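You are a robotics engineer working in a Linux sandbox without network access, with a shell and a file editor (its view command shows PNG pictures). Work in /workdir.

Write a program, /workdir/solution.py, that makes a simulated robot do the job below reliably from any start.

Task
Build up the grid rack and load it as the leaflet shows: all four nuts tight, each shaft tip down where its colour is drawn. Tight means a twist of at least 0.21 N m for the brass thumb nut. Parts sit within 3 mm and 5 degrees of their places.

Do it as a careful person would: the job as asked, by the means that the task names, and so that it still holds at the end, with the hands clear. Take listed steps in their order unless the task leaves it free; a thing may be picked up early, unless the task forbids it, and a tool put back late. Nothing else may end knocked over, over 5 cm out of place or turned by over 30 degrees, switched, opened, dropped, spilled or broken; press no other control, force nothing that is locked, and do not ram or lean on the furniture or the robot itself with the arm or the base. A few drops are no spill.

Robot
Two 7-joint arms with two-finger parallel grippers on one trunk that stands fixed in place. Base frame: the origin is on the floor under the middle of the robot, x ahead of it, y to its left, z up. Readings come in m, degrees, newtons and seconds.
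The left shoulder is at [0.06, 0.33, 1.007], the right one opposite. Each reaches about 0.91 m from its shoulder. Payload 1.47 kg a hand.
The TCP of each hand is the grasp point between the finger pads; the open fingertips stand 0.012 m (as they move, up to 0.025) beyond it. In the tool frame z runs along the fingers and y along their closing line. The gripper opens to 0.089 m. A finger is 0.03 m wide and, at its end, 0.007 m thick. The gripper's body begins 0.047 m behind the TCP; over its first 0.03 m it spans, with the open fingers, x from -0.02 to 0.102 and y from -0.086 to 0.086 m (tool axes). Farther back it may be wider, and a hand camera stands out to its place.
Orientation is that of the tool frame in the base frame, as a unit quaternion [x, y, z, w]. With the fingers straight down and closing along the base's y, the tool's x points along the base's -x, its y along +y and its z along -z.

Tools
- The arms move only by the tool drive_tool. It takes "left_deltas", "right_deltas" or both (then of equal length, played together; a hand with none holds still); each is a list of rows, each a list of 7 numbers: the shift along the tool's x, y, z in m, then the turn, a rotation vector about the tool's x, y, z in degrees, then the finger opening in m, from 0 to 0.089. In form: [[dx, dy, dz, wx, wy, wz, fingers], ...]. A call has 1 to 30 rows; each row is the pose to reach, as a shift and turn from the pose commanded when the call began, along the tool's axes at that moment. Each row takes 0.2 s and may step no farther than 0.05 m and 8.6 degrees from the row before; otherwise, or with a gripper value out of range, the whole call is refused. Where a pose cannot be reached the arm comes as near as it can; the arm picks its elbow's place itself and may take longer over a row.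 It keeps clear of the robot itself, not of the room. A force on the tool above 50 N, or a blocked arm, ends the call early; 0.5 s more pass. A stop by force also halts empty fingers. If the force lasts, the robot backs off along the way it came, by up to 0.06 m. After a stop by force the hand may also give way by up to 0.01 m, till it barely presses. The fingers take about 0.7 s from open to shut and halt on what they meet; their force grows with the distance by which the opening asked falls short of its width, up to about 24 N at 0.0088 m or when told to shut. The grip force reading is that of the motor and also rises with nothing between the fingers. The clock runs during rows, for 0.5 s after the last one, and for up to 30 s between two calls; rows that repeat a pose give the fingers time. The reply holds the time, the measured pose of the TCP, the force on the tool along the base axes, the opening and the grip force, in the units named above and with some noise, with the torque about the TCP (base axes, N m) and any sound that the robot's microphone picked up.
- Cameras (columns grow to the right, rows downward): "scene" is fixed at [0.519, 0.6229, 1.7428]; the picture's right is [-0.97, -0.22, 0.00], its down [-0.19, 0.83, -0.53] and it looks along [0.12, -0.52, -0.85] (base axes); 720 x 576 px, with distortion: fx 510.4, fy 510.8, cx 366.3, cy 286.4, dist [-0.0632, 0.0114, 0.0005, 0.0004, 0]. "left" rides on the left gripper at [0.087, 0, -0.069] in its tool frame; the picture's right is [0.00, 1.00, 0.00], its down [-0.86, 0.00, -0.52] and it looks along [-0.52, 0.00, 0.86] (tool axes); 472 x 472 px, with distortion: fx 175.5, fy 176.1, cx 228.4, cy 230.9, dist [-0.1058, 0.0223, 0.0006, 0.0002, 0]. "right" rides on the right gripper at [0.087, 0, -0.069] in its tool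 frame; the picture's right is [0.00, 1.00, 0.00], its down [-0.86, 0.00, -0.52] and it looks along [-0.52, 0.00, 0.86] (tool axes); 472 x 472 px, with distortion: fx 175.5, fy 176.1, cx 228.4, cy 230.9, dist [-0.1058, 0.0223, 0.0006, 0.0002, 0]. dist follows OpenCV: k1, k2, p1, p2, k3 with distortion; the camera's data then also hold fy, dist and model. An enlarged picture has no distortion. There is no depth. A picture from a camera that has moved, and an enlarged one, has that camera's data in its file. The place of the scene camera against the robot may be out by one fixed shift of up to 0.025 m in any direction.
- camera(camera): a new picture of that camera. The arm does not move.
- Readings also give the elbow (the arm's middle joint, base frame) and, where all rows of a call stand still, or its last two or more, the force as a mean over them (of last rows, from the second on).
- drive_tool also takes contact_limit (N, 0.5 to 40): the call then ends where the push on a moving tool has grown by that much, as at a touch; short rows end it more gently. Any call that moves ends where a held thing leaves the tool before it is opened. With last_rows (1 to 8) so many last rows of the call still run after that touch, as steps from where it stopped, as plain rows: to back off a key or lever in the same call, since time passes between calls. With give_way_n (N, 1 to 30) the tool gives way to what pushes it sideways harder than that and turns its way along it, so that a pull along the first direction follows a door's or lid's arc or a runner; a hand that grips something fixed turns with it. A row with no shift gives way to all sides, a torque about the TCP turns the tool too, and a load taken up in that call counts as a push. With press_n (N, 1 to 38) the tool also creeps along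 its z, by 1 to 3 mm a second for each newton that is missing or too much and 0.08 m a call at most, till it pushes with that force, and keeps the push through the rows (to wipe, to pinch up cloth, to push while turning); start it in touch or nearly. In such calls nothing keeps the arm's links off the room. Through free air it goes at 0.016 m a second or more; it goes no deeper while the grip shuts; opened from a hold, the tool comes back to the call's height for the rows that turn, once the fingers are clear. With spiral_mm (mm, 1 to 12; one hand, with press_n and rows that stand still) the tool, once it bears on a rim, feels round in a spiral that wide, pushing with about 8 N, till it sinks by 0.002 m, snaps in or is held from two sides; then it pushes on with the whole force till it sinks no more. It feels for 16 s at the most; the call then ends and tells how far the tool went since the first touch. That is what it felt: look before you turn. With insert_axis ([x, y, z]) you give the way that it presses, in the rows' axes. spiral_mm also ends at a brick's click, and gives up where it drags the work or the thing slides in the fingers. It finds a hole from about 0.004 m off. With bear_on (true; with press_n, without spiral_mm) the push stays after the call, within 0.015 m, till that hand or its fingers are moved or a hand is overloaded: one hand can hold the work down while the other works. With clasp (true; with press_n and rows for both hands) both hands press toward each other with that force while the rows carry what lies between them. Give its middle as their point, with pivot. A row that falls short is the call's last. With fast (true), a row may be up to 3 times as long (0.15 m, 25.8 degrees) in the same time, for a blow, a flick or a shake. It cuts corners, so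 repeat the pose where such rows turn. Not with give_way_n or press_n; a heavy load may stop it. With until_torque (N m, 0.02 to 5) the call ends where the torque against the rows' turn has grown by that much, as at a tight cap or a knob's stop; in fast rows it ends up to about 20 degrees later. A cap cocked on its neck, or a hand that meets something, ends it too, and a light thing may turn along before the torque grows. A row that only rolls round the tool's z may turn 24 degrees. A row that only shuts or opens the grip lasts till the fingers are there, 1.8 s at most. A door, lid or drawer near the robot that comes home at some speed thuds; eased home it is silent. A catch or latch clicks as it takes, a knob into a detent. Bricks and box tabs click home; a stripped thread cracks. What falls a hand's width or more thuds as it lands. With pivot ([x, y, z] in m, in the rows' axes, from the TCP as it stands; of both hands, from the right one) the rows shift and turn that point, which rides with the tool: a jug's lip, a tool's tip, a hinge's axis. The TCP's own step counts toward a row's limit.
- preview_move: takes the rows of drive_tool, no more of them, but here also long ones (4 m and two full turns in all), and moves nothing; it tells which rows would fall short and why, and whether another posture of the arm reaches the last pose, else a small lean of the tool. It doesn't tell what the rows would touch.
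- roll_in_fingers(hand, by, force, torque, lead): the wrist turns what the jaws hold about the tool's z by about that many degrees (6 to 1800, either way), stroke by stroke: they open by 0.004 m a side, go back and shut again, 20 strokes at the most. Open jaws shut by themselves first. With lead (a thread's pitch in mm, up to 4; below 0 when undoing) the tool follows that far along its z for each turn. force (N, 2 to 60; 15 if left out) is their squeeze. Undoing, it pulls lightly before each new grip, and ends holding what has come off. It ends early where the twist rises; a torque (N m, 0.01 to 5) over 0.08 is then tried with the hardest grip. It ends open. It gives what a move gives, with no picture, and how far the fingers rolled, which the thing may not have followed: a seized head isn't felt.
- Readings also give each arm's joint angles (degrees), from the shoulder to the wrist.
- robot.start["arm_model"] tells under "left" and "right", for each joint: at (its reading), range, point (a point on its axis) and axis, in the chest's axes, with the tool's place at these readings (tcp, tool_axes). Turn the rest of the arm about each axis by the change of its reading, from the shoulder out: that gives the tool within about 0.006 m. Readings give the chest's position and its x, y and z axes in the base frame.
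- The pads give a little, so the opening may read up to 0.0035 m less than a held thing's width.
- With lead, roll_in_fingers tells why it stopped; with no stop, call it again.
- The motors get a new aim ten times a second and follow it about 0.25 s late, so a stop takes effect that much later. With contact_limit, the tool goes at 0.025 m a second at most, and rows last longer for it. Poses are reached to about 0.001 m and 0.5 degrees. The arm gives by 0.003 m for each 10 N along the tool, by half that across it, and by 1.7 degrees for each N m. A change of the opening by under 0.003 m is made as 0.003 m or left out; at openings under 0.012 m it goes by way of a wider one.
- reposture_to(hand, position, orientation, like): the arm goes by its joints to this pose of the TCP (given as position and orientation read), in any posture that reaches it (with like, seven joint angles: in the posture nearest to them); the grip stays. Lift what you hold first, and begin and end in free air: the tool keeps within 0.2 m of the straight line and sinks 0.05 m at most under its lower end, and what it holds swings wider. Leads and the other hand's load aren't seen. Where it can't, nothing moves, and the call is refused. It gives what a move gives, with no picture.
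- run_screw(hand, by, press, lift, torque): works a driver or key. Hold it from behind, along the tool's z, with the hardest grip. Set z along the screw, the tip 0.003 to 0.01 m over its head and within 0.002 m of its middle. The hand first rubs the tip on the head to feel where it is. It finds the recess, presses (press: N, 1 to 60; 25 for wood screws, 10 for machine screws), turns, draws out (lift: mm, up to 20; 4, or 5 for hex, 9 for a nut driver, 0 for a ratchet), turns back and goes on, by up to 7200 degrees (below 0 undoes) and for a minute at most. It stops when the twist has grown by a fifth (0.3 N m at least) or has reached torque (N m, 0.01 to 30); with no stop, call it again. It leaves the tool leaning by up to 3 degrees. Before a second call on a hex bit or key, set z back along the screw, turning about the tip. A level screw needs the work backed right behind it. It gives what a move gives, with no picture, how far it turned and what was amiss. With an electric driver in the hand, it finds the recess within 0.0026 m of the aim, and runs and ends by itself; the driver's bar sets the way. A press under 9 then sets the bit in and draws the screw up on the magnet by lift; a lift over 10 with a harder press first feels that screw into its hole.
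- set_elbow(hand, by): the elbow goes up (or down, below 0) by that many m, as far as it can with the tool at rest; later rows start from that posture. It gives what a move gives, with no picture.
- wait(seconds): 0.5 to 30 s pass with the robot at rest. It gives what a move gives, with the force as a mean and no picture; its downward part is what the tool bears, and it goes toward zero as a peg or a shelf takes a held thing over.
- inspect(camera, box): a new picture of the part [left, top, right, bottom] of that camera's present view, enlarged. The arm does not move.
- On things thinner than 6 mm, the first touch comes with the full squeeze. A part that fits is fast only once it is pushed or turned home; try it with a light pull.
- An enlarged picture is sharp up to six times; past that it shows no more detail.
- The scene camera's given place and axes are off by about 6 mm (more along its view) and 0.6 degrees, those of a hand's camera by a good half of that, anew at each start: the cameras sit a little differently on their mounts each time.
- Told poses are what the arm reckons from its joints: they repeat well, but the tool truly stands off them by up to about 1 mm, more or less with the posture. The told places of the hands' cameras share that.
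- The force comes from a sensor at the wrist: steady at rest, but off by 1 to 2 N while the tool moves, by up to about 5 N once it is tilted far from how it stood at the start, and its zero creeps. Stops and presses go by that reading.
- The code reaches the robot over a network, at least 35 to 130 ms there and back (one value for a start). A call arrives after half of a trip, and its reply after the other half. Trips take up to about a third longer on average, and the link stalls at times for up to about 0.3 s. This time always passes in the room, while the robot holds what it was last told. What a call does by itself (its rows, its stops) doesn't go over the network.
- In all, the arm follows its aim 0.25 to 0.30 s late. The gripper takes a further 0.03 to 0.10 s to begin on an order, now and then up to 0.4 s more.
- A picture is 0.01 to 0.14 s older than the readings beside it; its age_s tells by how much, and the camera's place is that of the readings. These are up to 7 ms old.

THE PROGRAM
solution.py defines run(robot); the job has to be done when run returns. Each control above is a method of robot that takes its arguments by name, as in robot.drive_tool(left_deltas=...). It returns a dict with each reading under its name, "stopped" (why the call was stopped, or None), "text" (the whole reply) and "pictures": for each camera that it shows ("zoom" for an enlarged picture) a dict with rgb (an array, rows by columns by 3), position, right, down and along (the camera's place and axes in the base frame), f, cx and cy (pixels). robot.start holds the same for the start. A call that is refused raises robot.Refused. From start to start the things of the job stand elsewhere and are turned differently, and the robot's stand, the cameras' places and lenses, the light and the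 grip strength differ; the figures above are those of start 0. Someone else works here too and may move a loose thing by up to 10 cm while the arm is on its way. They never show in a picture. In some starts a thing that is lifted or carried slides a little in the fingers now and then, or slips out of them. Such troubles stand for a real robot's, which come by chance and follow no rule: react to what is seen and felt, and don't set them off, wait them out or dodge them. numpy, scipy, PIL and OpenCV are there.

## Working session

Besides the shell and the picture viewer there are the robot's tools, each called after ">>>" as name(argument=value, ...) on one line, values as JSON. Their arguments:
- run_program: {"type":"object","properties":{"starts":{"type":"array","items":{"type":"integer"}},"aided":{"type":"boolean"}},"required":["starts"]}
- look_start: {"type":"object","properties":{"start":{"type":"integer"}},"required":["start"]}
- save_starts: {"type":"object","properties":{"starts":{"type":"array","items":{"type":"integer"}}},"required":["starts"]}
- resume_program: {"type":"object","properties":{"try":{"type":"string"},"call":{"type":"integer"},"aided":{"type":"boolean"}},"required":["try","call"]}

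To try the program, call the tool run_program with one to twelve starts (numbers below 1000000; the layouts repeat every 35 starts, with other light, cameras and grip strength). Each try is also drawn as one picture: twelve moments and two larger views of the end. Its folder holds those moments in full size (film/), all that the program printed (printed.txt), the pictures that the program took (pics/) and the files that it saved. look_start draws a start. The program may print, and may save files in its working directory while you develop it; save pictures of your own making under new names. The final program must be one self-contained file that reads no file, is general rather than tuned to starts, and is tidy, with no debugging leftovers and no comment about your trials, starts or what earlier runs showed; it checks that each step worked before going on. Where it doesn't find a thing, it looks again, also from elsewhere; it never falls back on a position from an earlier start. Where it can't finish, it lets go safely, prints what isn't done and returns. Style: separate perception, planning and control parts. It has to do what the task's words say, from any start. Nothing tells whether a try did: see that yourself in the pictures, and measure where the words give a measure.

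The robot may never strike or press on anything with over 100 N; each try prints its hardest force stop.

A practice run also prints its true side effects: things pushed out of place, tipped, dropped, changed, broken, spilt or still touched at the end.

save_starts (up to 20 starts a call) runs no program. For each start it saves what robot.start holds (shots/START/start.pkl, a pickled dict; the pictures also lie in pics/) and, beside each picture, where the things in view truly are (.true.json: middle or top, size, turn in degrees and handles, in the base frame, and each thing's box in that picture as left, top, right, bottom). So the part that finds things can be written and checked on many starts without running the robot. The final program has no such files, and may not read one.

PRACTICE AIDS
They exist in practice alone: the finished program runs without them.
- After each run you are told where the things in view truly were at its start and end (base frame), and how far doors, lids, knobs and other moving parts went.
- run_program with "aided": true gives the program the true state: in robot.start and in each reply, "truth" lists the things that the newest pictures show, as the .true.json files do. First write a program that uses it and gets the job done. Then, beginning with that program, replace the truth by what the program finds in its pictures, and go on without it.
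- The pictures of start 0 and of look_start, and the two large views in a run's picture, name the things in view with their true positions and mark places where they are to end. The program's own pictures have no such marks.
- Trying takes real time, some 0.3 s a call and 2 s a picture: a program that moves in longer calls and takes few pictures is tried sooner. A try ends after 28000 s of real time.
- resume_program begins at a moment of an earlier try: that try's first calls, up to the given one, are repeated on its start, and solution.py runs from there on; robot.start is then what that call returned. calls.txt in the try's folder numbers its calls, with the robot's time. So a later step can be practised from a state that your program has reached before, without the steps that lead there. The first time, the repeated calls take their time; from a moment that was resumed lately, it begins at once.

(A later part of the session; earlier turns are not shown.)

```bash
cd /workdir; sed -n 400,760p src/c_plan.py
```

```text
def low_route(model, start, goal, spheres, bench):
    """The way for an upright load that keeps it low over the table and far from the table's edge."""
    ends = np.array([start.p[:2], goal.p[:2]])
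    lines = [np.arange(low, high, ROUTE_STEP) for low, high in zip(ends.min(0) - (0.04, 0.1), ends.max(0) + (0.12, 0.1))]
    spots = np.vstack([ends, np.stack(np.meshgrid(*lines), -1).reshape(-1, 2)])
    away = np.linalg.norm(spots[:, None] - ends, axis=2)
    turn = Rotation.from_matrix(start.R.T @ goal.R).as_rotvec()
    axes = start.R @ Rotation.from_rotvec(np.outer(away[:, 0] / (away.sum(1) + 1e-9), turn)).as_matrix()
    heights = lowest_heights(spots, axes, spheres, bench)
    heights[:2] = np.maximum(heights[:2], (start.p[2], goal.p[2]))
    poses = Pose(np.column_stack([spots, heights]), axes)
    inward = (poses.p - bench.rack.p) @ bench.rack.R[:, 0] - TABLE_FRONT
    risk = (0.02 + heights - heights.min()) * (1 + 8 * np.exp(-inward / 0.06))
    risk[model.spare_reach(poses) < 0.012] *= 100
    a, b = cKDTree(spots).query_pairs(1.5 * ROUTE_STEP, output_type="ndarray").T
    lengths = np.linalg.norm(spots[a] - spots[b], axis=1) + np.abs(heights[a] - heights[b]) + 1e-6
    _, onward = dijkstra(csr_matrix((lengths * (risk[a] + risk[b]), (a, b)), (len(spots),) * 2),
                         directed=False, indices=1, return_predecessors=True)
    path = [0]
    while path[-1] != 1:
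        path.append(onward[path[-1]])
    raised = maximum_filter1d(heights[path], 3)
    return [start, *(Pose(np.append(spots[k], height), axes[k]) for k, height in zip(path, raised)), goal]


def withdrawn(pose, distance):
    """A pose, or many, drawn back along the fingers."""
    return Pose(pose.p - pose.R[..., 2] * distance, pose.R)


def standing(held, point, yaw):
    """The tool pose, heading yaw, that stands a held part upright with its top at a point."""
    axes = rotation(UP, yaw - 90 - heading(held.R[1])) @ held.R.T
    return Pose(point - axes @ held.p, axes)


def stud_stations(model, held, stud, length, depth):
    """Tool poses for a held part of this length: beside a stud's top, over it, and lowered by depth.

    The hand faces the stud aslant where the arm's joints would else line up."""
    def over(yaw):
        return standing(held, stud + UP * (length + 0.005), yaw)

    def agility(yaw):
        joints = model.postures(over(yaw))
        usual = joints[(np.abs(joints[:, 2]) < 45) & (np.abs(joints[:, 4]) < 130)]
        return min(model.agility(usual).min(), 0.018) if len(usual) and model.spare_reach(over(yaw)) > 0.02 else 0.0

    yaw = max(model.bearing(stud) + np.array([0, 35 * np.sign(model.shoulder[1])]), key=agility)
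    return [shifted(over(yaw), UP * 0.012 - level(yaw) * 0.03), over(yaw), shifted(over(yaw), -UP * depth)]


def facing(tool):
    """The heading of a tool whose closing line is level."""
    return heading(tool.R[:, 1]) + 90


def room(model, many, opening, bench):
    """How freely the hand stands at each of many poses; its pads may come close to the table."""
    fingers = gaps(many, finger_spheres(opening), bench.obstacles(), 0.015)
    body = gaps(many, hand_spheres(opening), bench.solids(), 0.015)
    return np.minimum(np.minimum(fingers, body), model.spare_reach(many) - 0.002)


def ease(model, many):
    """How readily the arm swings to each of many poses and turns the closing line there, up to zero."""
    natural = np.cross(many.p - model.shoulder, UP)
    natural /= np.linalg.norm(natural, axis=1, keepdims=True)
    turn = np.arccos(np.clip((many.R[:, :, 1] * natural).sum(1), -1, 1))
    return -np.degrees(turn + np.abs(np.arcsin(natural[:, 0]))) / 25


# Ways to hold a round part: tool poses in its frame with their merits, its width and the opening to come with.
Holds = namedtuple("Holds", "poses merits width opening")
# A way to take a part; held is the part's frame in the tool's.
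Grip = namedtuple("Grip", "side pose approach held width opening space merit")
Drag = namedtuple("Drag", "side pose opening shift merit")
LEAST_SPACE = 0.0025
ROLLS = np.array([rotation(UP, roll) for roll in range(0, 360, 10)])


def holds(kind, width, opening, rows):
    """Holds from rows of a depth on the part's axis, the tool's tilt to it, the tool's point there and a merit."""
    poses = stacked([tool_at(-UP * depth, 0, tilt, point) for depth, tilt, point, _ in rows])
    free = gaps(poses, hand_spheres(width), part_solids(Part(kind, upright([0, 0, 0], 0)))) > 0.002
    return Holds(among(poses, free), np.array([row[3] for row in rows])[free], width, opening)


NUT_OPENING = 0.037
NUT_PAD_HEIGHT = 0.003


def nut_pads(tilt):
    """The point of the tool frame that stands on a nut's axis, level with the pads' lowest corner."""
    inward = FINGER_HALF_WIDTH * np.clip(1 - tilt / 35, 0.1, 1)
    slope = np.radians(tilt)
    return np.array([inward * np.cos(slope) - FINGER_HALF_WIDTH, 0.0, inward * np.sin(slope) + fingertip(2 * NUT_RADIUS)])


SPACER_OPENING = 0.045
HEAD_OPENING = 0.056
PAD_ENDS = [(x, 0.0, 0.0185) for x in (-0.008, 0.0, 0.008)]
# At this tilt the hand's camera looks straight down a spacer's bore.
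SPACER_HOLDS = holds(SPACER, 2 * SPACER_RADIUS, SPACER_OPENING, [(0.014, 51.6, (0, 0, 0), 0.0)])
NUT_HOLDS = holds(NUT, 2 * NUT_RADIUS, NUT_OPENING,
                  [(NUT_HEIGHT - NUT_PAD_HEIGHT, tilt, nut_pads(tilt), -abs(tilt - 45) / 12) for tilt in range(10, 66, 5)])
HEAD_HOLDS = holds(SHAFTS["red"], 2 * HEAD_RADIUS, HEAD_OPENING, [(0.014, tilt, (0, 0, 0), -tilt / 5) for tilt in (50, 55, 60)])
BODY_HOLDS = holds(SHAFTS["red"], 2 * BODY_RADIUS, 0.048,
                   [(0.074, tilt, (0, 0, z), (90 - tilt) / 6 - z * 200) for tilt in range(90, 125, 5) for z in (-0.002, 0.006, 0.013)])
ANY_SPACER_HOLDS = holds(SPACER, 2 * SPACER_RADIUS, 0.036,
                         [(depth, tilt, point, -depth * 30) for depth in (0.016, 0.035, 0.053)
                          for tilt in (-90, -75, -60, -45, 45, 60, 70, 80, 90, 105) for point in PAD_ENDS])
ANY_NUT_HOLDS = holds(NUT, 2 * NUT_RADIUS, NUT_OPENING,
                      [(NUT_DISC / 2, tilt, point, -abs(point[0]) * 50) for tilt in range(-180, 180, 10) for point in PAD_ENDS])
SHAFT_TILTS = (-90, -75, -60, -45, -35, 90, 105, 120, 135)
ANY_BODY_HOLDS = holds(SHAFTS["red"], 2 * BODY_RADIUS, 0.042,
                       [(depth, tilt, (0, 0, z), -z * 250 - (depth - 0.074) * 200) for depth in (0.074, 0.087, 0.098)
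                        for tilt in SHAFT_TILTS for z in (0.006, 0.013, 0.018)])
ANY_HEAD_HOLDS = holds(SHAFTS["red"], 2 * HEAD_RADIUS, 0.054,
                       [(0.022, tilt, (0, 0, z), -8 - z * 250) for tilt in (*SHAFT_TILTS, 45, 60, 75) for z in (0.006, 0.015)])


def grips(model, part, choice, bench, each=5):
    """Ways for one arm to take a round part by these holds, a few of each, best first."""
    bench = bench.without(part)
    hold = np.tile(np.arange(len(choice.merits)), len(ROLLS))
    poses = compose(part.pose, Pose((choice.poses.p @ ROLLS.transpose(0, 2, 1)).reshape(-1, 3),
                                    (ROLLS[:, None] @ choice.poses.R).reshape(-1, 3, 3)))
    merit = choice.merits[hold] + ease(model, poses)
    lowest = poses.p[:, 2] + (poses.R[:, 2] @ pad_corners(choice.opening).T).min(1)
    able = np.nonzero((lowest > bench.table + 0.0015) & (poses.R[:, 2, 2] < 0.1) & (np.abs(poses.R[:, 2, 1]) < 0.7))[0]
    able = able[np.argsort(-np.minimum(room(model, among(poses, able), choice.opening, bench), 0.012) * 1000 - merit[able])]
    able = np.array([k for index in np.unique(hold[able]) for k in able[hold[able] == index][:each]], int)
    poses, merit = among(poses, able), merit[able]
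    upward = UP - poses.R[:, :, 1] * poses.R[:, 2:, 1]
    found = []
    for back, rise in ((0.0, 0.045), (0.04, 0.025)):
        shift = upward * rise - poses.R[:, :, 2] * back
        space = np.min([room(model, shifted(poses, shift * share), choice.opening, bench) for share in (0, 0.3, 0.6, 1)], axis=0)
        for k in range(len(able)):
            pose = among(poses, k)
            found.append(Grip(model.side, pose, shifted(pose, shift[k]), compose(inverse(pose), part.pose), choice.width,
                              choice.opening, space[k], min(space[k], 0.012) * 1000 + merit[k] - back * 10))
    return sorted(found, key=lambda grip: -grip.merit)


def free_grips(models, part, choice, bench):
    """The grips of these arms that have room, best first."""
    found = [grip for model in models for grip in grips(model, part, choice, bench) if grip.space > LEAST_SPACE]
    return sorted(found, key=lambda grip: -grip.merit)


def nut_space(models, nut, bench):
    """How much room the roomiest grip on a nut leaves."""
    return max((grip.space for model in models for grip in grips(model, nut, NUT_HOLDS, bench, 1)), default=-1.0)


def rests(part):
    """Leans at which a part may be set down to advantage, with their merits."""
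    if part.kind == NUT:
        return [(lean, -abs(lean) / 8) for lean in range(-100, 101, 10) if abs(lean) <= max(0, part.lean - 40)]
    return [(0, 0.0), (-90, -12.0), (90, -12.0)] if part.kind == SPACER else [(-90, 0.0), (90, 0.0)]


def set_down(model, part, held, opening, bench):
    """The best tool pose at which to set a held part down in front of the rack, and its merit."""
    bench = bench.without(part)
    bench.fixtures = bench.finished().fixtures if part.kind == NUT else bench.fixtures
    tilt = np.degrees(np.arctan2(held.R[0, 2], -held.R[2, 2]))
    riding = Part(part.kind, held)
    rims = np.vstack([placed(held, ring(radius, z=-depth, count=12)) for *depths, radius in part.kind.stretches for depth in depths])
    spots = np.array([bench.at(-0.145, y, -TABLE_DEPTH) for y in np.linspace(-0.16, 0.16, 11)])
    best = None, -np.inf
    for lean, merit in rests(part):
        if not -30 <= wrapped(tilt + lean) <= 90:
            continue
        swings = range(-90, 91, 30) if abs(lean) < 90 or part.kind == NUT else (-90, 90)
        axes = np.array([tool_axes(heading(bench.rack.R[:, 0]) + swing, tilt + lean) for swing in swings])
        rest, pads = ((axes[0, 2] @ points.T).min() for points in (rims, pad_corners(opening)))
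        for hover in max(0.0, rest - pads + 0.0015) + np.array([0.0, 0.004]):
            places = spots[:, None] - axes @ riding.middle * [1, 1, 0] + UP * (hover - rest)
            poses = Pose(places.reshape(-1, 3), np.tile(axes, (len(spots), 1, 1)))
            space = np.minimum(room(model, poses, opening, bench), gaps(poses, part_spheres(riding), bench.obstacles()) - 0.015)
            merits = merit + np.minimum(space, 0.012) * 1000 + ease(model, poses) - hover * 500
            merits -= np.linalg.norm(poses.p - part.middle, axis=1) * 5 + np.where(space > LEAST_SPACE, 0, np.inf)
            if merits.max() > best[1]:
                best = among(poses, merits.argmax()), merits.max()
    return best


def transfers(models, part, bench):
    """Pairs of a grip on a part and a pose at which to set it down where it is better to take, best first."""
    if part.kind == NUT:
        options = [(part, NUT_HOLDS if part.lean < 15 else ANY_NUT_HOLDS)]
    elif part.kind == SPACER:
        options = [(part, ANY_SPACER_HOLDS), (part.reversed(), ANY_SPACER_HOLDS)]
    else:
        options = [(part, ANY_BODY_HOLDS), (part, ANY_HEAD_HOLDS)]
    found, bench = [], bench.without(part)
    for (end, choice), model in itertools.product(options, models):
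        downs = {}
        for grip in free_grips([model], end, choice, bench)[:100]:
            hold = tuple(np.round([*grip.held.p, *grip.held.R[:, 2]], 4))
            down, merit = downs[hold] = downs.get(hold) or set_down(model, end, grip.held, grip.opening, bench)
            if down is not None:
                found.append((grip.merit + merit, grip, down))
    return [(grip, down) for _, grip, down in sorted(found, key=lambda entry: -entry[0])]


DRAG_AXES = np.array([tool_axes(swing, tilt) @ rotation(UP, roll) for swing in range(-90, 91, 10)
                      for tilt in range(25, 66, 5) for roll in range(-90, 91, 15)])
DRAG_SINK = 0.003


def nut_touches(model, nut, opening, bench):
    """The roomiest tool poses at which the lowest corner of the fingertips rests near the middle of a nut's face."""
    face = nut.middle + UP * NUT_HEIGHT / 2
    axes = rotation(UP, model.bearing(face)) @ DRAG_AXES
    corners = pad_corners(opening, FINGER_THICKNESS / 2) @ axes.transpose(0, 2, 1)
    poses = Pose(face - corners[np.arange(len(corners)), corners[:, :, 2].argmin(1)], axes)
    for offsets, least in ((np.zeros((1, 3)), -0.005), (np.vstack([np.zeros(3), ring(0.007, count=6)[:, :3]]), LEAST_SPACE)):
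        poses = Pose((poses.p + offsets[:, None]).reshape(-1, 3), np.tile(poses.R, (len(offsets), 1, 1)))
        poses = among(poses, model.spare_reach(poses) > 0.0)
        space = np.min([room(model, shifted(poses, UP * rise), opening, bench) for rise in (-DRAG_SINK, 0.03)], axis=0)
        poses = among(poses, [k for k in np.argsort(-space, kind="stable")[:150] if space[k] > least])
    return poses


def nut_drags(models, nut, bench):
    """Ways to press a fingertip on a nut and draw it to more room, best first."""
    bench = bench.without(nut)
    shifts = [level(yaw) * length for yaw in range(0, 360, 20) for length in (0.02, 0.04, 0.07, 0.11)]
    shifts = [shift for shift in shifts
              if clearance(nut.middle + np.outer(np.linspace(0.4, 1, 7), shift), NUT_RADIUS, bench.obstacles()) > 0.003
              and (nut.middle + shift - bench.rack.p) @ bench.rack.R[:, 0] > TABLE_FRONT + 0.04]

    @functools.lru_cache(maxsize=None)
    def space_after(*shift):
        return nut_space(models, Part(NUT, upright(nut.middle + UP * NUT_HEIGHT / 2 + shift, 0.0)), bench)

    before, drags = space_after(0.0, 0.0, 0.0), []
    for model, opening in itertools.product(models, (0.02, 0.05, 0.085)):
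        touches = nut_touches(model, nut, opening, bench)
        for shift in shifts:
            poses, space = touches, np.full(len(touches.p), np.inf)
            for step in [shift + UP * 0.03, *(shift * share - UP * DRAG_SINK for share in np.linspace(1, 0, 7))]:
                space = np.minimum(space, room(model, shifted(poses, step), opening, bench))
                poses, space = among(poses, space > LEAST_SPACE), space[space > LEAST_SPACE]
            after = space_after(*shift) if len(space) else before
            if after > before + 0.002:
                merit = min(space.max(), 0.01) + min(after, 0.01) - 0.02 * np.linalg.norm(shift)
                drags.append(Drag(model.side, among(poses, space.argmax()), opening, shift, merit))
    return sorted(drags, key=lambda drag: -drag.merit)


def turning_axes(model, foot, bench):
    """Heading, tilt and half stroke with which an arm best turns a nut with its pads at this point; or None."""
    yaw = model.bearing(foot)
    for half, tilt in ((65, 0), (55, 10), (50, 20), (45, 30), (35, 30), (35, 40), (30, 48)):
        stroke = [tool_at(foot, yaw + swing, tilt, nut_pads(tilt)) for swing in np.linspace(-half, half, 7)]
        way = [shifted(stroke[3], UP * 0.03), *stroke]
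        if (model.spare_reach(stacked(way)).min() > 0.015
                and gaps(stacked(way), hand_spheres(NUT_OPENING), bench.solids()).min() > 0.005
                and model.best_posture(way, bench.solids(), model.zero)[1] < 30):
            return yaw, tilt, half
    return None


PLATE_OPENING = 0.0756
PLATE_WIDTH = 0.050


def plate_hold(lean, tilt, depth):
    """The tool's pose in the plate's frame, with one finger this deep in each of the middle holes."""
    axes = rotation([0, 1, 0], -lean) @ tool_axes(-90, tilt)
    return Pose(axes[:, 2] * (-depth - (pad_corners(PLATE_WIDTH) @ axes[2]).min()) / axes[2, 2], axes)


def plate_over_studs(rack, pitch):
    return Pose(at(rack, 0, 0, STUD_HEIGHT + 0.008 + pitch * 0.0013), rack.R @ rotation([0, 1, 0], -pitch))


def plate_grip(model, plate, hold, bench):
    """The grip on the grid plate by a hold, with the room that it leaves under the holes."""
    frame = plate.pose if plate.pose.R[:, 0] @ level(45) > 0 else Pose(plate.pose.p, plate.pose.R @ rotation(UP, 180))
    pose = compose(frame, hold)
    way = stacked([pose, withdrawn(pose, 0.04)])
    space = min(room(model, way, opening, bench.without(plate)).min() for opening in (PLATE_OPENING, PLATE_WIDTH))
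    if (placed(pose, pad_corners(PLATE_WIDTH))[:, 2] < bench.table - 0.001).any():
        space = -1.0
    return Grip(model.side, pose, among(way, 1), inverse(hold), PLATE_WIDTH, PLATE_OPENING, space, 0.0)


def fitting_grip(model, plate, bench):
    """The deep grip on the grid plate that leans forward as far as it takes to get over the studs; or None."""
    for depth in (0.023, 0.019):
        options = [plate_hold(lean, 15 - lean / 2, depth) for lean in range(21)]
        hold = next((hold for lean, hold in enumerate(options) if model.spare_reach(
            compose(plate_over_studs(bench.rack, np.clip(lean - 5, 0, 4)), hold)) > 0.008), options[-1])
        grip = plate_grip(model, plate, hold, bench)
        if grip.space > LEAST_SPACE:
            return grip
    return None


def shifting_grips(model, plate, bench):
    """Any grips with which to bring the grid plate back onto its stand, those by the middle holes first."""
    options = itertools.product(sorted({y for _, y in CELLS}, key=abs), (0.016, 0.011, 0.007, 0.003), (0, 7, 14), (0, 15, -15, 30, -30))
    found = [plate_grip(model, plate, shifted(plate_hold(lean, tilt, depth + 0.001 * lean), [0, y, 0]), bench)
             for y, depth, lean, tilt in options if depth > 0.0005 * abs(tilt)]
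    return [grip for grip in found if grip.space > 0.001]


def plate_pitch(model, held, rack):
    """How far the held grid plate has to be pitched for the arm to get it over the studs."""
    return next((pitch for pitch in range(4) if model.spare_reach(compose(plate_over_studs(rack, pitch), inverse(held))) > 0.008), 4)


def head_hold(model, seat):
    """A shaft's frame in the tool's, for the steepest hold on its head with which the arm gets it over a seat."""
    options = [inverse(among(HEAD_HOLDS.poses, k)) for k in range(len(HEAD_HOLDS.merits))]
    return next((held for held in options
                 if model.spare_reach(standing(held, seat + UP * 0.16, model.bearing(seat))) > 0.02), options[-1])


def side_post(model, bench):
    """The tool pose from which an arm's camera sees the side of a part that hangs over the rack."""
    aside = np.sign(model.shoulder[1])
    return tool_at(bench.at(-0.07, aside * 0.3, 0.17), heading(bench.rack.R[:, 0]) - aside * 70, 80)


HANDOVER_ANGLE = 125


def handover(giver, taker, held, wanted, bench):
    """The giver's pose at which a shaft changes hands: low, and far from the table's edge.

    held and wanted are the shaft's frame in the giver's and in the taker's tool frame."""
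    solids = bench.solids()
    spheres = np.vstack([hand_spheres(0.06), part_spheres(Part(SHAFTS["red"], held))])
    for height, x, y, yaw in itertools.product(np.arange(0.225, 0.4, 0.02), (0.0, -0.04, -0.08, -0.12), (-0.2, -0.1, 0.0), (75, 90)):
        cap = bench.at(x, y, height)
        given, taken = standing(held, cap, yaw), standing(wanted, cap, yaw - HANDOVER_ANGLE)
        if giver.spare_reach(given) > 0.02 and taker.spare_reach(shifted(taken, UP * 0.08)) > 0.015:
            way = [given, withdrawn(given, 0.12)]
            if gaps(stacked(way), spheres, solids).min() > 0.015 and giver.best_posture(way, solids, giver.zero)[1] < 15:
                return given
    raise Failure("there is no room to pass a shaft from hand to hand")


def search_pattern(yaw, step, rings):
    """Level shifts by which to feel for a hole: rings round the aim, each beginning along the heading yaw."""
    shifts = [np.zeros(3)]
    for k in range(1, rings + 1):
        shifts += [level(yaw + turn) * step * k for turn in sorted(np.arange(0, 360, 60 / k), key=lambda turn: abs(wrapped(turn, 180)))]
    return shifts
```

```bash
cd /workdir; cat src/d_control.py; cat dev/y.py dev/zi.py; cat dev/t13.py
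```

```text
# ---------------------------------------------------------------------------
# Control
# ---------------------------------------------------------------------------
class Link:
    """The robot together with its newest readings."""

    def __init__(self, robot):
        self.robot = robot
        self.readings = dict(robot.start)

    def call(self, control, **arguments):
        try:
            reply = getattr(self.robot, control)(**arguments)
        except self.robot.Refused as refusal:
            raise Failure(f"{control} was refused: {refusal}") from refusal
        self.readings.update(reply)
        return reply


class Hand:
    """One arm with its gripper. held is the part in its fingers, in the tool frame."""

    def __init__(self, link, side, bench):
        self.link, self.side, self.bench = link, side, bench
        self.model = ArmModel(link.robot.start, side)
        self.aim, self.grip = self.pose, FULL_OPENING
        self.held = None

    def reading(self, name):
        return np.array(self.link.readings[f"{self.side}_{name}"], float)

    @property
    def pose(self):
        return Pose(self.reading("position"), Rotation.from_quat(self.reading("orientation")).as_matrix())

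    @property
    def joints(self):
        return self.reading("joint angles")

    @property
    def opening(self):
        return float(self.reading("opening"))

    @property
    def load(self):
        """The held part in the base frame."""
        return Part(self.held.kind, compose(self.pose, self.held.pose))

    def spheres(self, opening=0.0):
        opening = max(opening, self.opening)
        spheres = [finger_spheres(opening), hand_spheres(opening)]
        return np.vstack(spheres + [part_spheres(self.held)] if self.held else spheres)

    def hold(self, kind, pose):
        """Notes where the part in the fingers is now."""
        self.held = Part(kind, compose(inverse(self.pose), pose))

    def part_from_load(self):
        """From now on the load has to be seen again before it counts as anywhere."""
        self.bench.lost.append(self.load)
        self.held = None

    def drive(self, steps, **options):
        """Plays (pose, opening) steps, 30 a call. Gives the reason of an early end, or None."""
        for first in range(0, len(steps), 30):
            poses, openings = zip(*steps[first:first + 30])
            rows = []
            for pose, opening in zip(poses, openings):
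                local = compose(inverse(self.aim), pose)
                rows.append([*local.p.tolist(), *Rotation.from_matrix(local.R).as_rotvec(degrees=True).tolist(), opening])
            stopped = self.link.call("drive_tool", **{f"{self.side}_deltas": rows}, **options)["stopped"]
            self.grip = openings[-1]
            self.aim = nearest_on([self.aim, *poses], self.pose) if stopped else poses[-1]
            if self.held and (self.opening < 0.006 or "left the tool" in (stopped or "")):
                self.aim = self.pose
                self.part_from_load()
                raise Failure(f"the {self.bench.lost[-1].kind.name} slipped out of the fingers")
            if stopped:
                return stopped
        return None

    def move(self, *poses, step=0.035, angle=7.0, opening=None, rest=0, **options):
        """Goes through the poses in straight lines, and stays at the last for some rows."""
        opening = self.grip if opening is None else opening
        way = along([self.aim, *poses], step, angle) + [poses[-1]] * rest
        return self.drive([(pose, opening) for pose in way], **options)

    def float_to(self, *poses, **options):
        """A move that ends at rest in free air, where the measured pose is the one to count on from."""
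        stopped = self.move(*poses, rest=3, **options)
        self.aim = self.pose
        return stopped

    def glide(self, *poses, **options):
        """A move through free air, which has to arrive."""
        stopped = self.float_to(*poses, **options)
        for _ in range(2):
            if not stopped and np.linalg.norm(self.pose.p - poses[-1].p) > 0.003:
                stopped = self.float_to(poses[-1], step=0.012)
        if stopped or np.linalg.norm(self.pose.p - poses[-1].p) > 0.006:
            raise Failure(f"the {self.side} hand did not get where it was sent ({stopped or 'out of reach'})")

    def settle(self, pose, within=0.0006):
        """Goes to a pose nearby and takes out what is left of the miss."""
        for _ in range(3):
            if np.linalg.norm(self.pose.p - pose.p) < within and angle_between(self.pose.R, pose.R) < 0.4:
                break
            self.float_to(pose, step=0.012)

    def fingers(self, opening):
        self.drive([(self.aim, opening)])

    def feel_to(self, goal, limit=5.0, step=0.004):
        """Goes toward a pose till something bears against it, not just jolts it; gives the distance that was left."""
        free = self.reading("ft_force")
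        for _ in range(3):
            if not self.move(goal, step=step, contact_limit=limit) or np.linalg.norm(self.reading("ft_force") - free) > 0.35 * limit:
                break
        return np.linalg.norm(self.pose.p - goal.p)

    def feel_in(self, above, shifts, depth, slack, limit):
        """Lowers the load from a pose, with one shift after another, till it goes in; gives that pose."""
        for shift in shifts:
            start = shifted(above, shift)
            self.settle(start)
            if self.feel_to(shifted(start, -UP * depth), limit, 0.002) < slack:
                return start
            self.float_to(start, step=0.005)
        raise Failure(f"the {self.held.kind.name} did not go in")

    def wipe(self, shift, force):
        """Goes along a level shift while it presses down."""
        down = (-UP @ self.aim.R).tolist()
        self.drive([(self.aim, self.grip)] * 4 + [(pose, self.grip) for pose in between(self.aim, shifted(self.aim, shift), 0.005, 5.0)],
                   press_n=force, insert_axis=down)
        self.aim = self.pose

    def shut_on(self, width):
        """Shuts the fingers; whether they met a part of this width."""
        self.fingers(0.0)
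        return width - 0.006 < self.opening < width + 0.003

    def let_go(self, opening, clear):
        """Opens the fingers and moves them away by the shift clear."""
        self.part_from_load()
        self.fingers(opening)
        self.float_to(within_reach(self.model, shifted(self.pose, clear)), step=0.015)

    def rise_to(self, height, **options):
        slant = escape(self.model, self.pose, self.spheres(), self.bench)
        self.float_to(*rising(self.model, self.pose, height, slant), **options)

    def reposture(self, pose, joints):
        """Swings the arm by its joints into a posture; False if that way is not free."""
        swing = np.linspace(self.joints, joints, 20)
        if clearance(*self.model.all_spheres(swing, self.spheres()), self.bench.solids()).min() < 0.02:
            return False
        try:
            self.link.call("reposture_to", hand=self.side, position=pose.p.tolist(),
                           orientation=Rotation.from_matrix(pose.R).as_quat().tolist(), like=joints.tolist())
        except Failure:
            return False
        self.aim = self.pose
        return True

    def travel(self, way, opening=None):
        """Goes round all obstacles to the first pose of a way, in a posture that suits the whole way."""
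        model, bench, spheres = self.model, self.bench, self.spheres(opening or 0.0)
        pace = {"step": 0.02, "angle": 5.0} if self.held else {}
        route = clear_route(model, self.joints, self.pose, way[0], spheres, bench)
        strain = model.strain(self.joints[None], route + way[1:], bench.solids())[0]
        if strain > (80 if self.held else 5):
            gate = rising(model, way[0], bench.table + 0.34, escape(model, way[0], spheres, bench))[-1]
            joints, eased = model.best_posture([gate, *way], bench.solids(), self.joints)
            if eased < strain - 2:
                self.rise_to(gate.p[2], **pace)
                if not self.reposture(gate, joints):
                    self.float_to(*clear_route(model, self.joints, self.pose, gate, spheres, bench), **pace)
                    self.reposture(gate, joints)
                route = clear_route(model, self.joints, self.pose, way[0], spheres, bench)
        if opening is not None and len(route) > 2 and route[1].p[2] > route[0].p[2]:
            self.move(route.pop(1), **pace)
        if not self.held and gaps(stacked(along(route, 0.01, 3.0)), spheres, bench.solids()).min() < 0.006:
            pace = {"step": 0.01, "contact_limit": 12.0}
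        self.glide(*route[1:], opening=opening, **pace)

    def carry(self, *way):
        """Brings the load to the first pose of a way, low over the table where it stays upright and the arm allows that."""
        load = self.held.pose.R[:, 2]
        if self.held.kind != PLATE and (self.pose.R @ load) @ (way[0].R @ load) > 0.9:
            route, solids = low_route(self.model, self.pose, way[0], self.spheres(), self.bench), self.bench.solids()
            if (squeeze(route, self.spheres(), solids) < 0.003
                    and self.model.strain(self.joints[None], [*route, *way[1:]], solids)[0] < 80):
                return self.glide(*route[1:], step=0.016, angle=5.0)
        return self.travel(list(way))


class Eye:
    """A camera, on a hand or fixed in the room."""

    def __init__(self, link, name, hands):
        self.link, self.name, self.hands = link, name, hands
        self.mount, self.cast = np.zeros(6), 1.0
        self.first = link.robot.start["pictures"][name]
        self.place = compose(inverse(self.carrier()), View(self.first).told)

    def carrier(self):
        return self.hands[self.name].pose if self.name in self.hands else upright([0, 0, 0], 0)

    def blockers(self):
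        """Spheres of both arms, but for those of this camera's own housing."""
        parts = [hand.model.link_spheres(hand.joints[None]) for hand in self.hands.values()]
        spheres = [np.column_stack([centres[0], radii]) for centres, radii in parts]
        for hand in self.hands.values():
            own = np.vstack([finger_spheres(hand.opening), hand_spheres(hand.opening)])
            spheres.append(np.column_stack([placed(hand.pose, own), own[:, 3]]))
        spheres = np.vstack(spheres)
        lens = compose(self.carrier(), self.place).p
        return spheres[np.linalg.norm(spheres[:, :3] - lens, axis=1) > spheres[:, 3] + 0.005]

    def developed(self, picture):
        """The view in a new picture, which also tells where the hand has got to since its last reading."""
        if self.name in self.hands:
            self.link.readings[f"{self.name}_position"] = np.array(picture["position"]) - self.carrier().R @ self.place.p
        return View(picture, self.mount, self.cast, self.blockers())

    def view(self):
        return self.developed(self.link.call("camera", camera=self.name)["pictures"][self.name])

    def zoom(self, centre, radius):
        """An enlarged picture of a ball of this radius."""
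        whole = View(self.first)
        whole.pose = nudged(compose(self.carrier(), self.place), self.mount)
        outline = ring(radius, count=12)[:, :3] @ whole.pose.R.T + centre
        pixels = np.clip(whole.project(outline), 0, whole.size)
        side = np.clip(np.ptp(pixels, axis=0).max(), whole.size.min() / 8, whole.size.min())
        corner = np.clip((pixels.min(0) + pixels.max(0) - side) / 2, 0, whole.size - side)
        box = [int(value) for value in (*corner, *(corner + side))]
        return self.developed(self.link.call("inspect", camera=self.name, box=box)["pictures"]["zoom"])


import traceback
def fmt(x):
    if isinstance(x,Part): return '%s%s ax%s'%(x.kind.name[:5],(x.middle*1e3).round(1).tolist(),x.pose.R[:,2].round(3).tolist())
    if isinstance(x,Kind): return x.name
    if isinstance(x,Grip): return 'G(%s %s sp%.1f m%.1f)'%(x.side,fmt(x.pose),x.space*1e3,x.merit)
    if isinstance(x,Pose): return 'P(%s z%s)'%((x.p*1e3).round(1).tolist(),x.R[:,2].round(3).tolist())
    if isinstance(x,np.ndarray): return str((x*1e3).round(1).tolist()) if x.size<=3 else 'arr'
    if isinstance(x,(list,tuple)): return '['+' '.join(fmt(y) for y in x[:6])+']'
    if isinstance(x,(float,np.floating)): return '%.4g'%x
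    if isinstance(x,(str,int,type(None),np.bool_)): return str(x)
    return type(x).__name__
DEPTH=[0]
def spy(owner,name,top=False,args=True):
    g=globals(); f=g[name] if owner is None else getattr(owner,name)
    def w(*a,**k):
        if top: dbg('==',name,fmt([x for x in a[1:] if not isinstance(x,list)]))
        DEPTH[0]+=owner is None; t0=time.process_time()
        try: r=f(*a,**k)
        except Failure as e:
            if top and not getattr(e,'told',0): dbg('!!',name,e); e.told=1
            raise
        except Exception as e:
            if not getattr(e,'told',0): dbg('!! BUG',traceback.format_exc()); print('BUG',JOB.link.robot.n,name,repr(e)); e.told=1
            raise
        finally: DEPTH[0]-=owner is None
        if DEPTH[0]==0 and not top: dbg('>>',name,fmt([x for x in a if isinstance(x,(Pose,Part,Kind)) or (isinstance(x,np.ndarray) and x.size==3)]) if args else '','->',fmt(r).replace(', ',','),'%.1fs'%(time.process_time()-t0))
        return r
    if owner is None: g[name]=w
    else: setattr(owner,name,w)
def eyed(name):
    f=getattr(Eye,name)
    def w(s,*a):
        v=f(s,*a); n=s.link.robot.n; T=s.link.readings.get('truth') or []
        d=dict(v.__dict__,rgb=cv2.imencode('.png',v.rgb.clip(0,255).astype(np.uint8))[1],told=tuple(v.told),pose=tuple(v.pose),tool=tuple(s.carrier()),truth=T,args=a,rack=tuple(JOB.bench.rack))
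        with open('views.pkl','ab') as o: pickle.dump((n,d),o)
        if a and a[1]<.12:
            for t in T:
                if np.linalg.norm(np.array(t['centre'])[:2]-a[0][:2])<.025: dbg('   T',t['name'][-9:],t['centre'],'yaw',t['yaw'],'tilt',t['tilt'],t['foot_top_z'])
        return v
    setattr(Eye,name,w)
def snap(n):
    b=JOB.bench; P=lambda L:[(p.kind.name,tuple(p.pose)) for p in L]
    with open('bench.pkl','ab') as o: pickle.dump((n,dict(rack=tuple(b.rack),loose=P(b.loose),built=P(b.built),lost=P(b.lost),fix={k:[(tuple(s.frame),s.half) for s in v] for k,v in b.fixtures.items()},joints={s:h.joints for s,h in JOB.hands.items()})),o)
def tweak(): pass
def run(robot):
    global JOB
    for n in 'locate find_top refit measure find_held find_swung find_end_on fit_plate find_plate find_spacers find_nuts find_shafts calibrate turning_axes plate_pitch leaflet_frame handover'.split(): spy(None,n,args=n in('locate','find_top','refit'))
    for n in 'survey install free_nuts drag present restore_plate pick rearrange put_down unload seek tighten pass_shaft insert_shaft centre_shaft review'.split(): spy(Job,n,True)
    for n in 'arrived examine workable'.split(): spy(Job,n,args=False)
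    eyed('zoom'); eyed('view')
    for n in 'install','rearrange','seek':
        def mk(f):
            def w(*a): snap(JOB.link.robot.n); return f(*a)
            return w
        setattr(Job,n,mk(getattr(Job,n)))
    import builtins; globals()['print']=lambda *a,**k: builtins.print(*a,**k) if 'file' in k else builtins.print(' '.join(map(str,a))[:400 if 'Traceback' in str(a) or 'line' in str(a) else 70])
    import os; dbg('cwd',os.getcwd()); tweak()
    JOB=Job(Log(robot))
    try: JOB.work(); print('end',len(JOB.bench.built))
    except Exception: print(traceback.format_exc()[-400:]); dbg(traceback.format_exc())
# fault injection; k = start//35: 0 none; k%4==1 swings only; 2 drops; 3 both; k%4==0 quick without faults
def tweak():
    import os,builtins
    n=int(os.getcwd().split('start')[-1]); k=n//35; rng=np.random.default_rng(n)
    if not k: return
    P_SW=(0,.7,0,.3)[k%4]; P_DR=(0,0,.8,.5)[k%4]; used=set(); STEP=['']
    def quick(s,place):
        s.use('left')
    Job.tighten=quick
    def swing(kind):
        top={'spacer':25,'nut':12,'grid plate':7}.get(kind.name,8); return rng.choice([-1,1])*rng.uniform(2,top)
    pk=Job.pick
    def pick(s,part,grip,way):
        if (STEP[0],'sw') in used or rng.random()>=P_SW or part.kind==PLATE or part.kind==NUT: return pk(s,part,grip,way)
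        th=swing(part.kind); R=rotation([0,1,0],th)
        if part.kind==SPACER and (part.lean>5 or not s.on_peg(part)): return pk(s,part,grip,way)
        if part.kind.colour in SHAFTS and not s.in_tray(part): return pk(s,part,grip,way)
        g=grip._replace(pose=Pose(grip.pose.p,grip.pose.R@R),approach=Pose(grip.approach.p,grip.approach.R@R)); g=g._replace(held=compose(inverse(g.pose),part.pose))
        m=s.hands[g.side].model
        if room(m,stacked([g.pose,g.approach]),g.opening,s.bench.without(part)).min()<.001 or gaps(stacked([g.pose]),hand_spheres(g.width),part_solids(part))[0]<.001: return pk(s,part,grip,way)
        used.add((STEP[0],'sw')); dbg('** swing',th); h=pk(s,part,g,[g.approach,g.pose,*way[2:]]); dbg('** true held',fmt(h.held)); h.held=Part(part.kind,grip.held); return h
    Job.pick=pick
    ps=Job.pass_shaft
    def pass_shaft(s,wanted,onward):
        if rng.random()>=P_SW: return ps(s,wanted,onward)
        th=rng.choice([-1,1])*rng.uniform(1,7); w=compose(Pose(np.zeros(3),rotation([0,1,0],th)),wanted); dbg('** swing left',th)
        if gaps(stacked([inverse(w)]),hand_spheres(.044),part_solids(Part(SHAFTS['red'],upright([0,0,0],0))))[0]<.001: w=compose(Pose(np.zeros(3),rotation([0,1,0],-th)),wanted)
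        ps(s,w,onward); h=s.hands['left']; dbg('** true held',fmt(h.held)); h.held=Part(h.held.kind,wanted)
    Job.pass_shaft=pass_shaft
    dr=Hand.drive; cnt={}
    def drive(h,steps,**o):
        if not h.held: cnt.pop(h.side,None); return dr(h,steps,**o)
        if h.side not in cnt:
            sh=h.held.kind.colour in SHAFTS; p=P_DR*(.6 if sh and h.side=='right' else .6 if h.held.kind in(NUT,PLATE) else 1)
            cnt[h.side]=int(rng.integers(2,32 if sh and h.side=='left' else 42)) if rng.random()<p and (STEP[0],'dr') not in used else 10**6
        if o or len(steps)<3 or steps[-1][1]>0: return dr(h,steps,**o)
        if cnt[h.side]>=len(steps): cnt[h.side]-=len(steps); return dr(h,steps,**o)
        i=cnt[h.side]; cnt[h.side]=10**6; used.add((STEP[0],'dr')); pl=h.held.kind==PLATE
        w=PLATE_OPENING if pl else min(.089,h.opening+.012); rest=[p for p,_ in (steps[i:]+[steps[-1]]*3)[:3]]
        dbg('** drop at row',i); held=h.held; h.held=None
        for f in range(0,i,20):
            if i-f<=20: dr(h,steps[f:i]+[(p,w) for p in rest])
            else: dr(h,steps[f:f+20])
        if not i: dr(h,[(p,w) for p in rest])
        h.held=held; h.link.call('wait',seconds=.5)
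        if pl: h.aim=h.pose; h.part_from_load(); raise Failure('the grid plate slipped out (inj)')
        return dr(h,[(h.aim,0.0)])
    Hand.drive=drive
    def work(s):
        for name,step,arguments in s.steps():
            STEP[0]=name; dbg('#### STEP',name)
            try: s.persist(step,*arguments)
            except Failure as f:
                builtins.print('GAVE UP',s.link.robot.n,name,str(f)[:60]); dbg('GAVE UP',name,f); s.bench.lost.clear()
                if 'find the' in name or 'plate' in name: break
                if 'measure the' in name: s.seats={c:s.bench.at(*c,DECK_HEIGHT+HEAD_LENGTH) for c in CELLS}
                s.stand_clear()
        s.stand_clear()
    Job.work=work
import sys; __name__='x'
exec(open('/workdir/dev/exl.py').read())
def run_case(i,verbose=True):
    c=EX[i]; kind=KINDS[c['kind']]; b=exbench(c); V=[mkview(d) for d in c['V']]; ctr,rad=c['V'][0]['args']; t0=time.time()
    T=c['near'] and c['near'][0]; out=[]
    S=[s for s in sightings(V[0],kind,ctr,rad,b.table) if not b.explains(s,kind)]; t1=time.time()
    for k,s in enumerate(S[:5]):
        for q,p in measure(V,kind,s,b.table):
            sp=part_spheres(p); g=clearance(sp[:,:3],sp[:,3],b.solids()); e=min([np.linalg.norm(p.middle-t['centre']) for t in c['near']],default=1)
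            out.append((q,'%d q%.2f e%.0f l%.0f g%.0f'%(k,q,e*1e3,p.lean,g*1e3)))
    dist=[min(np.linalg.norm(s.line-T['centre'],axis=1).min() for s in [s]) for s in S] if T else []
    print(i,kind.name[:4],T and T['tilt'],'S%d'%len(S),'first',next((k for k,d in enumerate(dist) if d<.03),None),'|',' ; '.join(t for _,t in sorted(out,reverse=True)[:3]),'%.0f+%.0fs'%(t1-t0,time.time()-t1),flush=True)
for a in sys.argv[1:]:
    for i in ([k for k,c in enumerate(EX) if a in c['kind'] and len(c['V'])==3] if not a.isdigit() else [int(a)]): run_case(i)
```

```bash
cd /workdir; cat dev/exl.py; cat dev/sm.py; cat dev/ev.py; cat dev/v.py; ls runs | tail -15; nproc
```

```text
exec(open('/workdir/dev/tk.py').read())
EX=pickle.load(open('/workdir/dev/examines.pkl','rb'))
def exbench(c):
    d=c['bench']; b=Bench(Pose(*d['rack'])); P=lambda L:[Part(KINDS[k],Pose(*p)) for k,p in L]
    b.loose,b.built=P(d['loose']),P(d['built']); b.fixtures={k:[Solid(Pose(*f_),h) for f_,h in v] for k,v in d['fix'].items()}; return b
def crops(ids,W=200,r=.085,cols=6):
    T=[]
    for i in ids:
        c=EX[i]; ctr=np.array(c['near'][0]['centre']) if c['near'] else c['res'][0]
        for d in (c['V']+c['V'][-1:]*2)[:3]:
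            v=mkview(d); px=v.project(ctr); h=r*v.scale(ctr)
            im=cv2.warpAffine(v.rgb.clip(0,255).astype(np.uint8),np.array([[W/2/h,0,W/2-px[0]*W/2/h],[0,W/2/h,W/2-px[1]*W/2/h]]),(W,W),flags=cv2.INTER_CUBIC)
            cv2.putText(im,str(i),(2,12),0,.45,(255,255,0)); T.append(im)
    T+=[T[0]*0]*(-len(T)%cols); Image.fromarray(np.vstack([np.hstack(T[k:k+cols]) for k in range(0,len(T),cols)])).save('/workdir/pics/a.png')
if __name__=='__main__':
    import sys; crops(list(map(int,sys.argv[1:])))
import sys,re,collections
for run in sys.argv[1:]:
    n=0; out=[]; 
    for l in open(f'/workdir/runs/{run}/log.txt'):
        m=re.match(r'#(\d+) ',l)
        if m: n=int(m[1])
        t=None
        if l.startswith('#### STEP'): t='|'+''.join(w[:2] for w in l.split()[2:4])+l.split()[-1][:1]*l.split()[-1].isdigit()
        elif l.startswith('!!'): t=re.sub(r'\b(the|a|to|there is|was|had|been|of|in|not|did|it|be)\b','',l.split(' ',2)[2].split('(')[0]); t='!%d:'%n+' '.join(t.split())[:24]
        elif l.startswith('** drop'): t='DROP'
        elif l.startswith('== drag'): t='drag'
        elif 'passed its limit' in l and l[0]=='#': t='FORCE%d'%n
        if t is None: continue
        key=t.split(':')[-1]
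        if key in [o.split(':')[-1] for o in out[-2:]] and t[0]!='|': continue
        if t[0]=='|' and out and out[-1][0]=='|': out.pop()
        out.append(t)
    print(run[4:],' '.join(out))
import sys,re
run=sys.argv[1]; lo=int(sys.argv[2]) if len(sys.argv)>2 else 0; hi=int(sys.argv[3]) if len(sys.argv)>3 else 10**6; W=int(sys.argv[4]) if len(sys.argv)>4 else 110
pat=sys.argv[5] if len(sys.argv)>5 else r'!!|\*\*|GAVE|== (drag|rearr|seek|unload|restore)|>> (examine|workable)|passed its limit|slipped'
n=0; last=None
for l in open(f'/workdir/runs/{run}/log.txt'):
    m=re.match(r'#(\d+) ',l)
    if m: n=int(m[1])
    if lo<=n<=hi and re.search(pat,l):
        t=l.strip().replace(', ',',').replace('.0,',',').replace('the ','')[:W]
        if t[:30]!=last: print(n,t)
        last=t[:30]
# v.py run n n n ... : montage of stored views
exec(open('/workdir/dev/tk.py').read())
import sys
ims=[];W=int(os.environ.get('W',340))
for a in sys.argv[1:]:
    if 'start' in a: V=views(a); continue
    im=cv2.resize(mkview(V[int(a)]).rgb.clip(0,255).astype(np.uint8),(W,W),interpolation=cv2.INTER_AREA); cv2.putText(im,a,(4,14),0,.5,(255,255,0)); ims.append(im)
c=int(os.environ.get('C',4)); c=min(c,len(ims)); ims+=[ims[0]*0]*(-len(ims)%c)
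Image.fromarray(np.vstack([np.hstack(ims[k:k+c]) for k in range(0,len(ims),c)])).save('/workdir/pics/a.png')
027_start5
027_start8
028_start18
029_start106
029_start109
029_start113
029_start117
029_start35
029_start44
029_start53
029_start54
029_start72
029_start75
029_start76
029_start85
2
```

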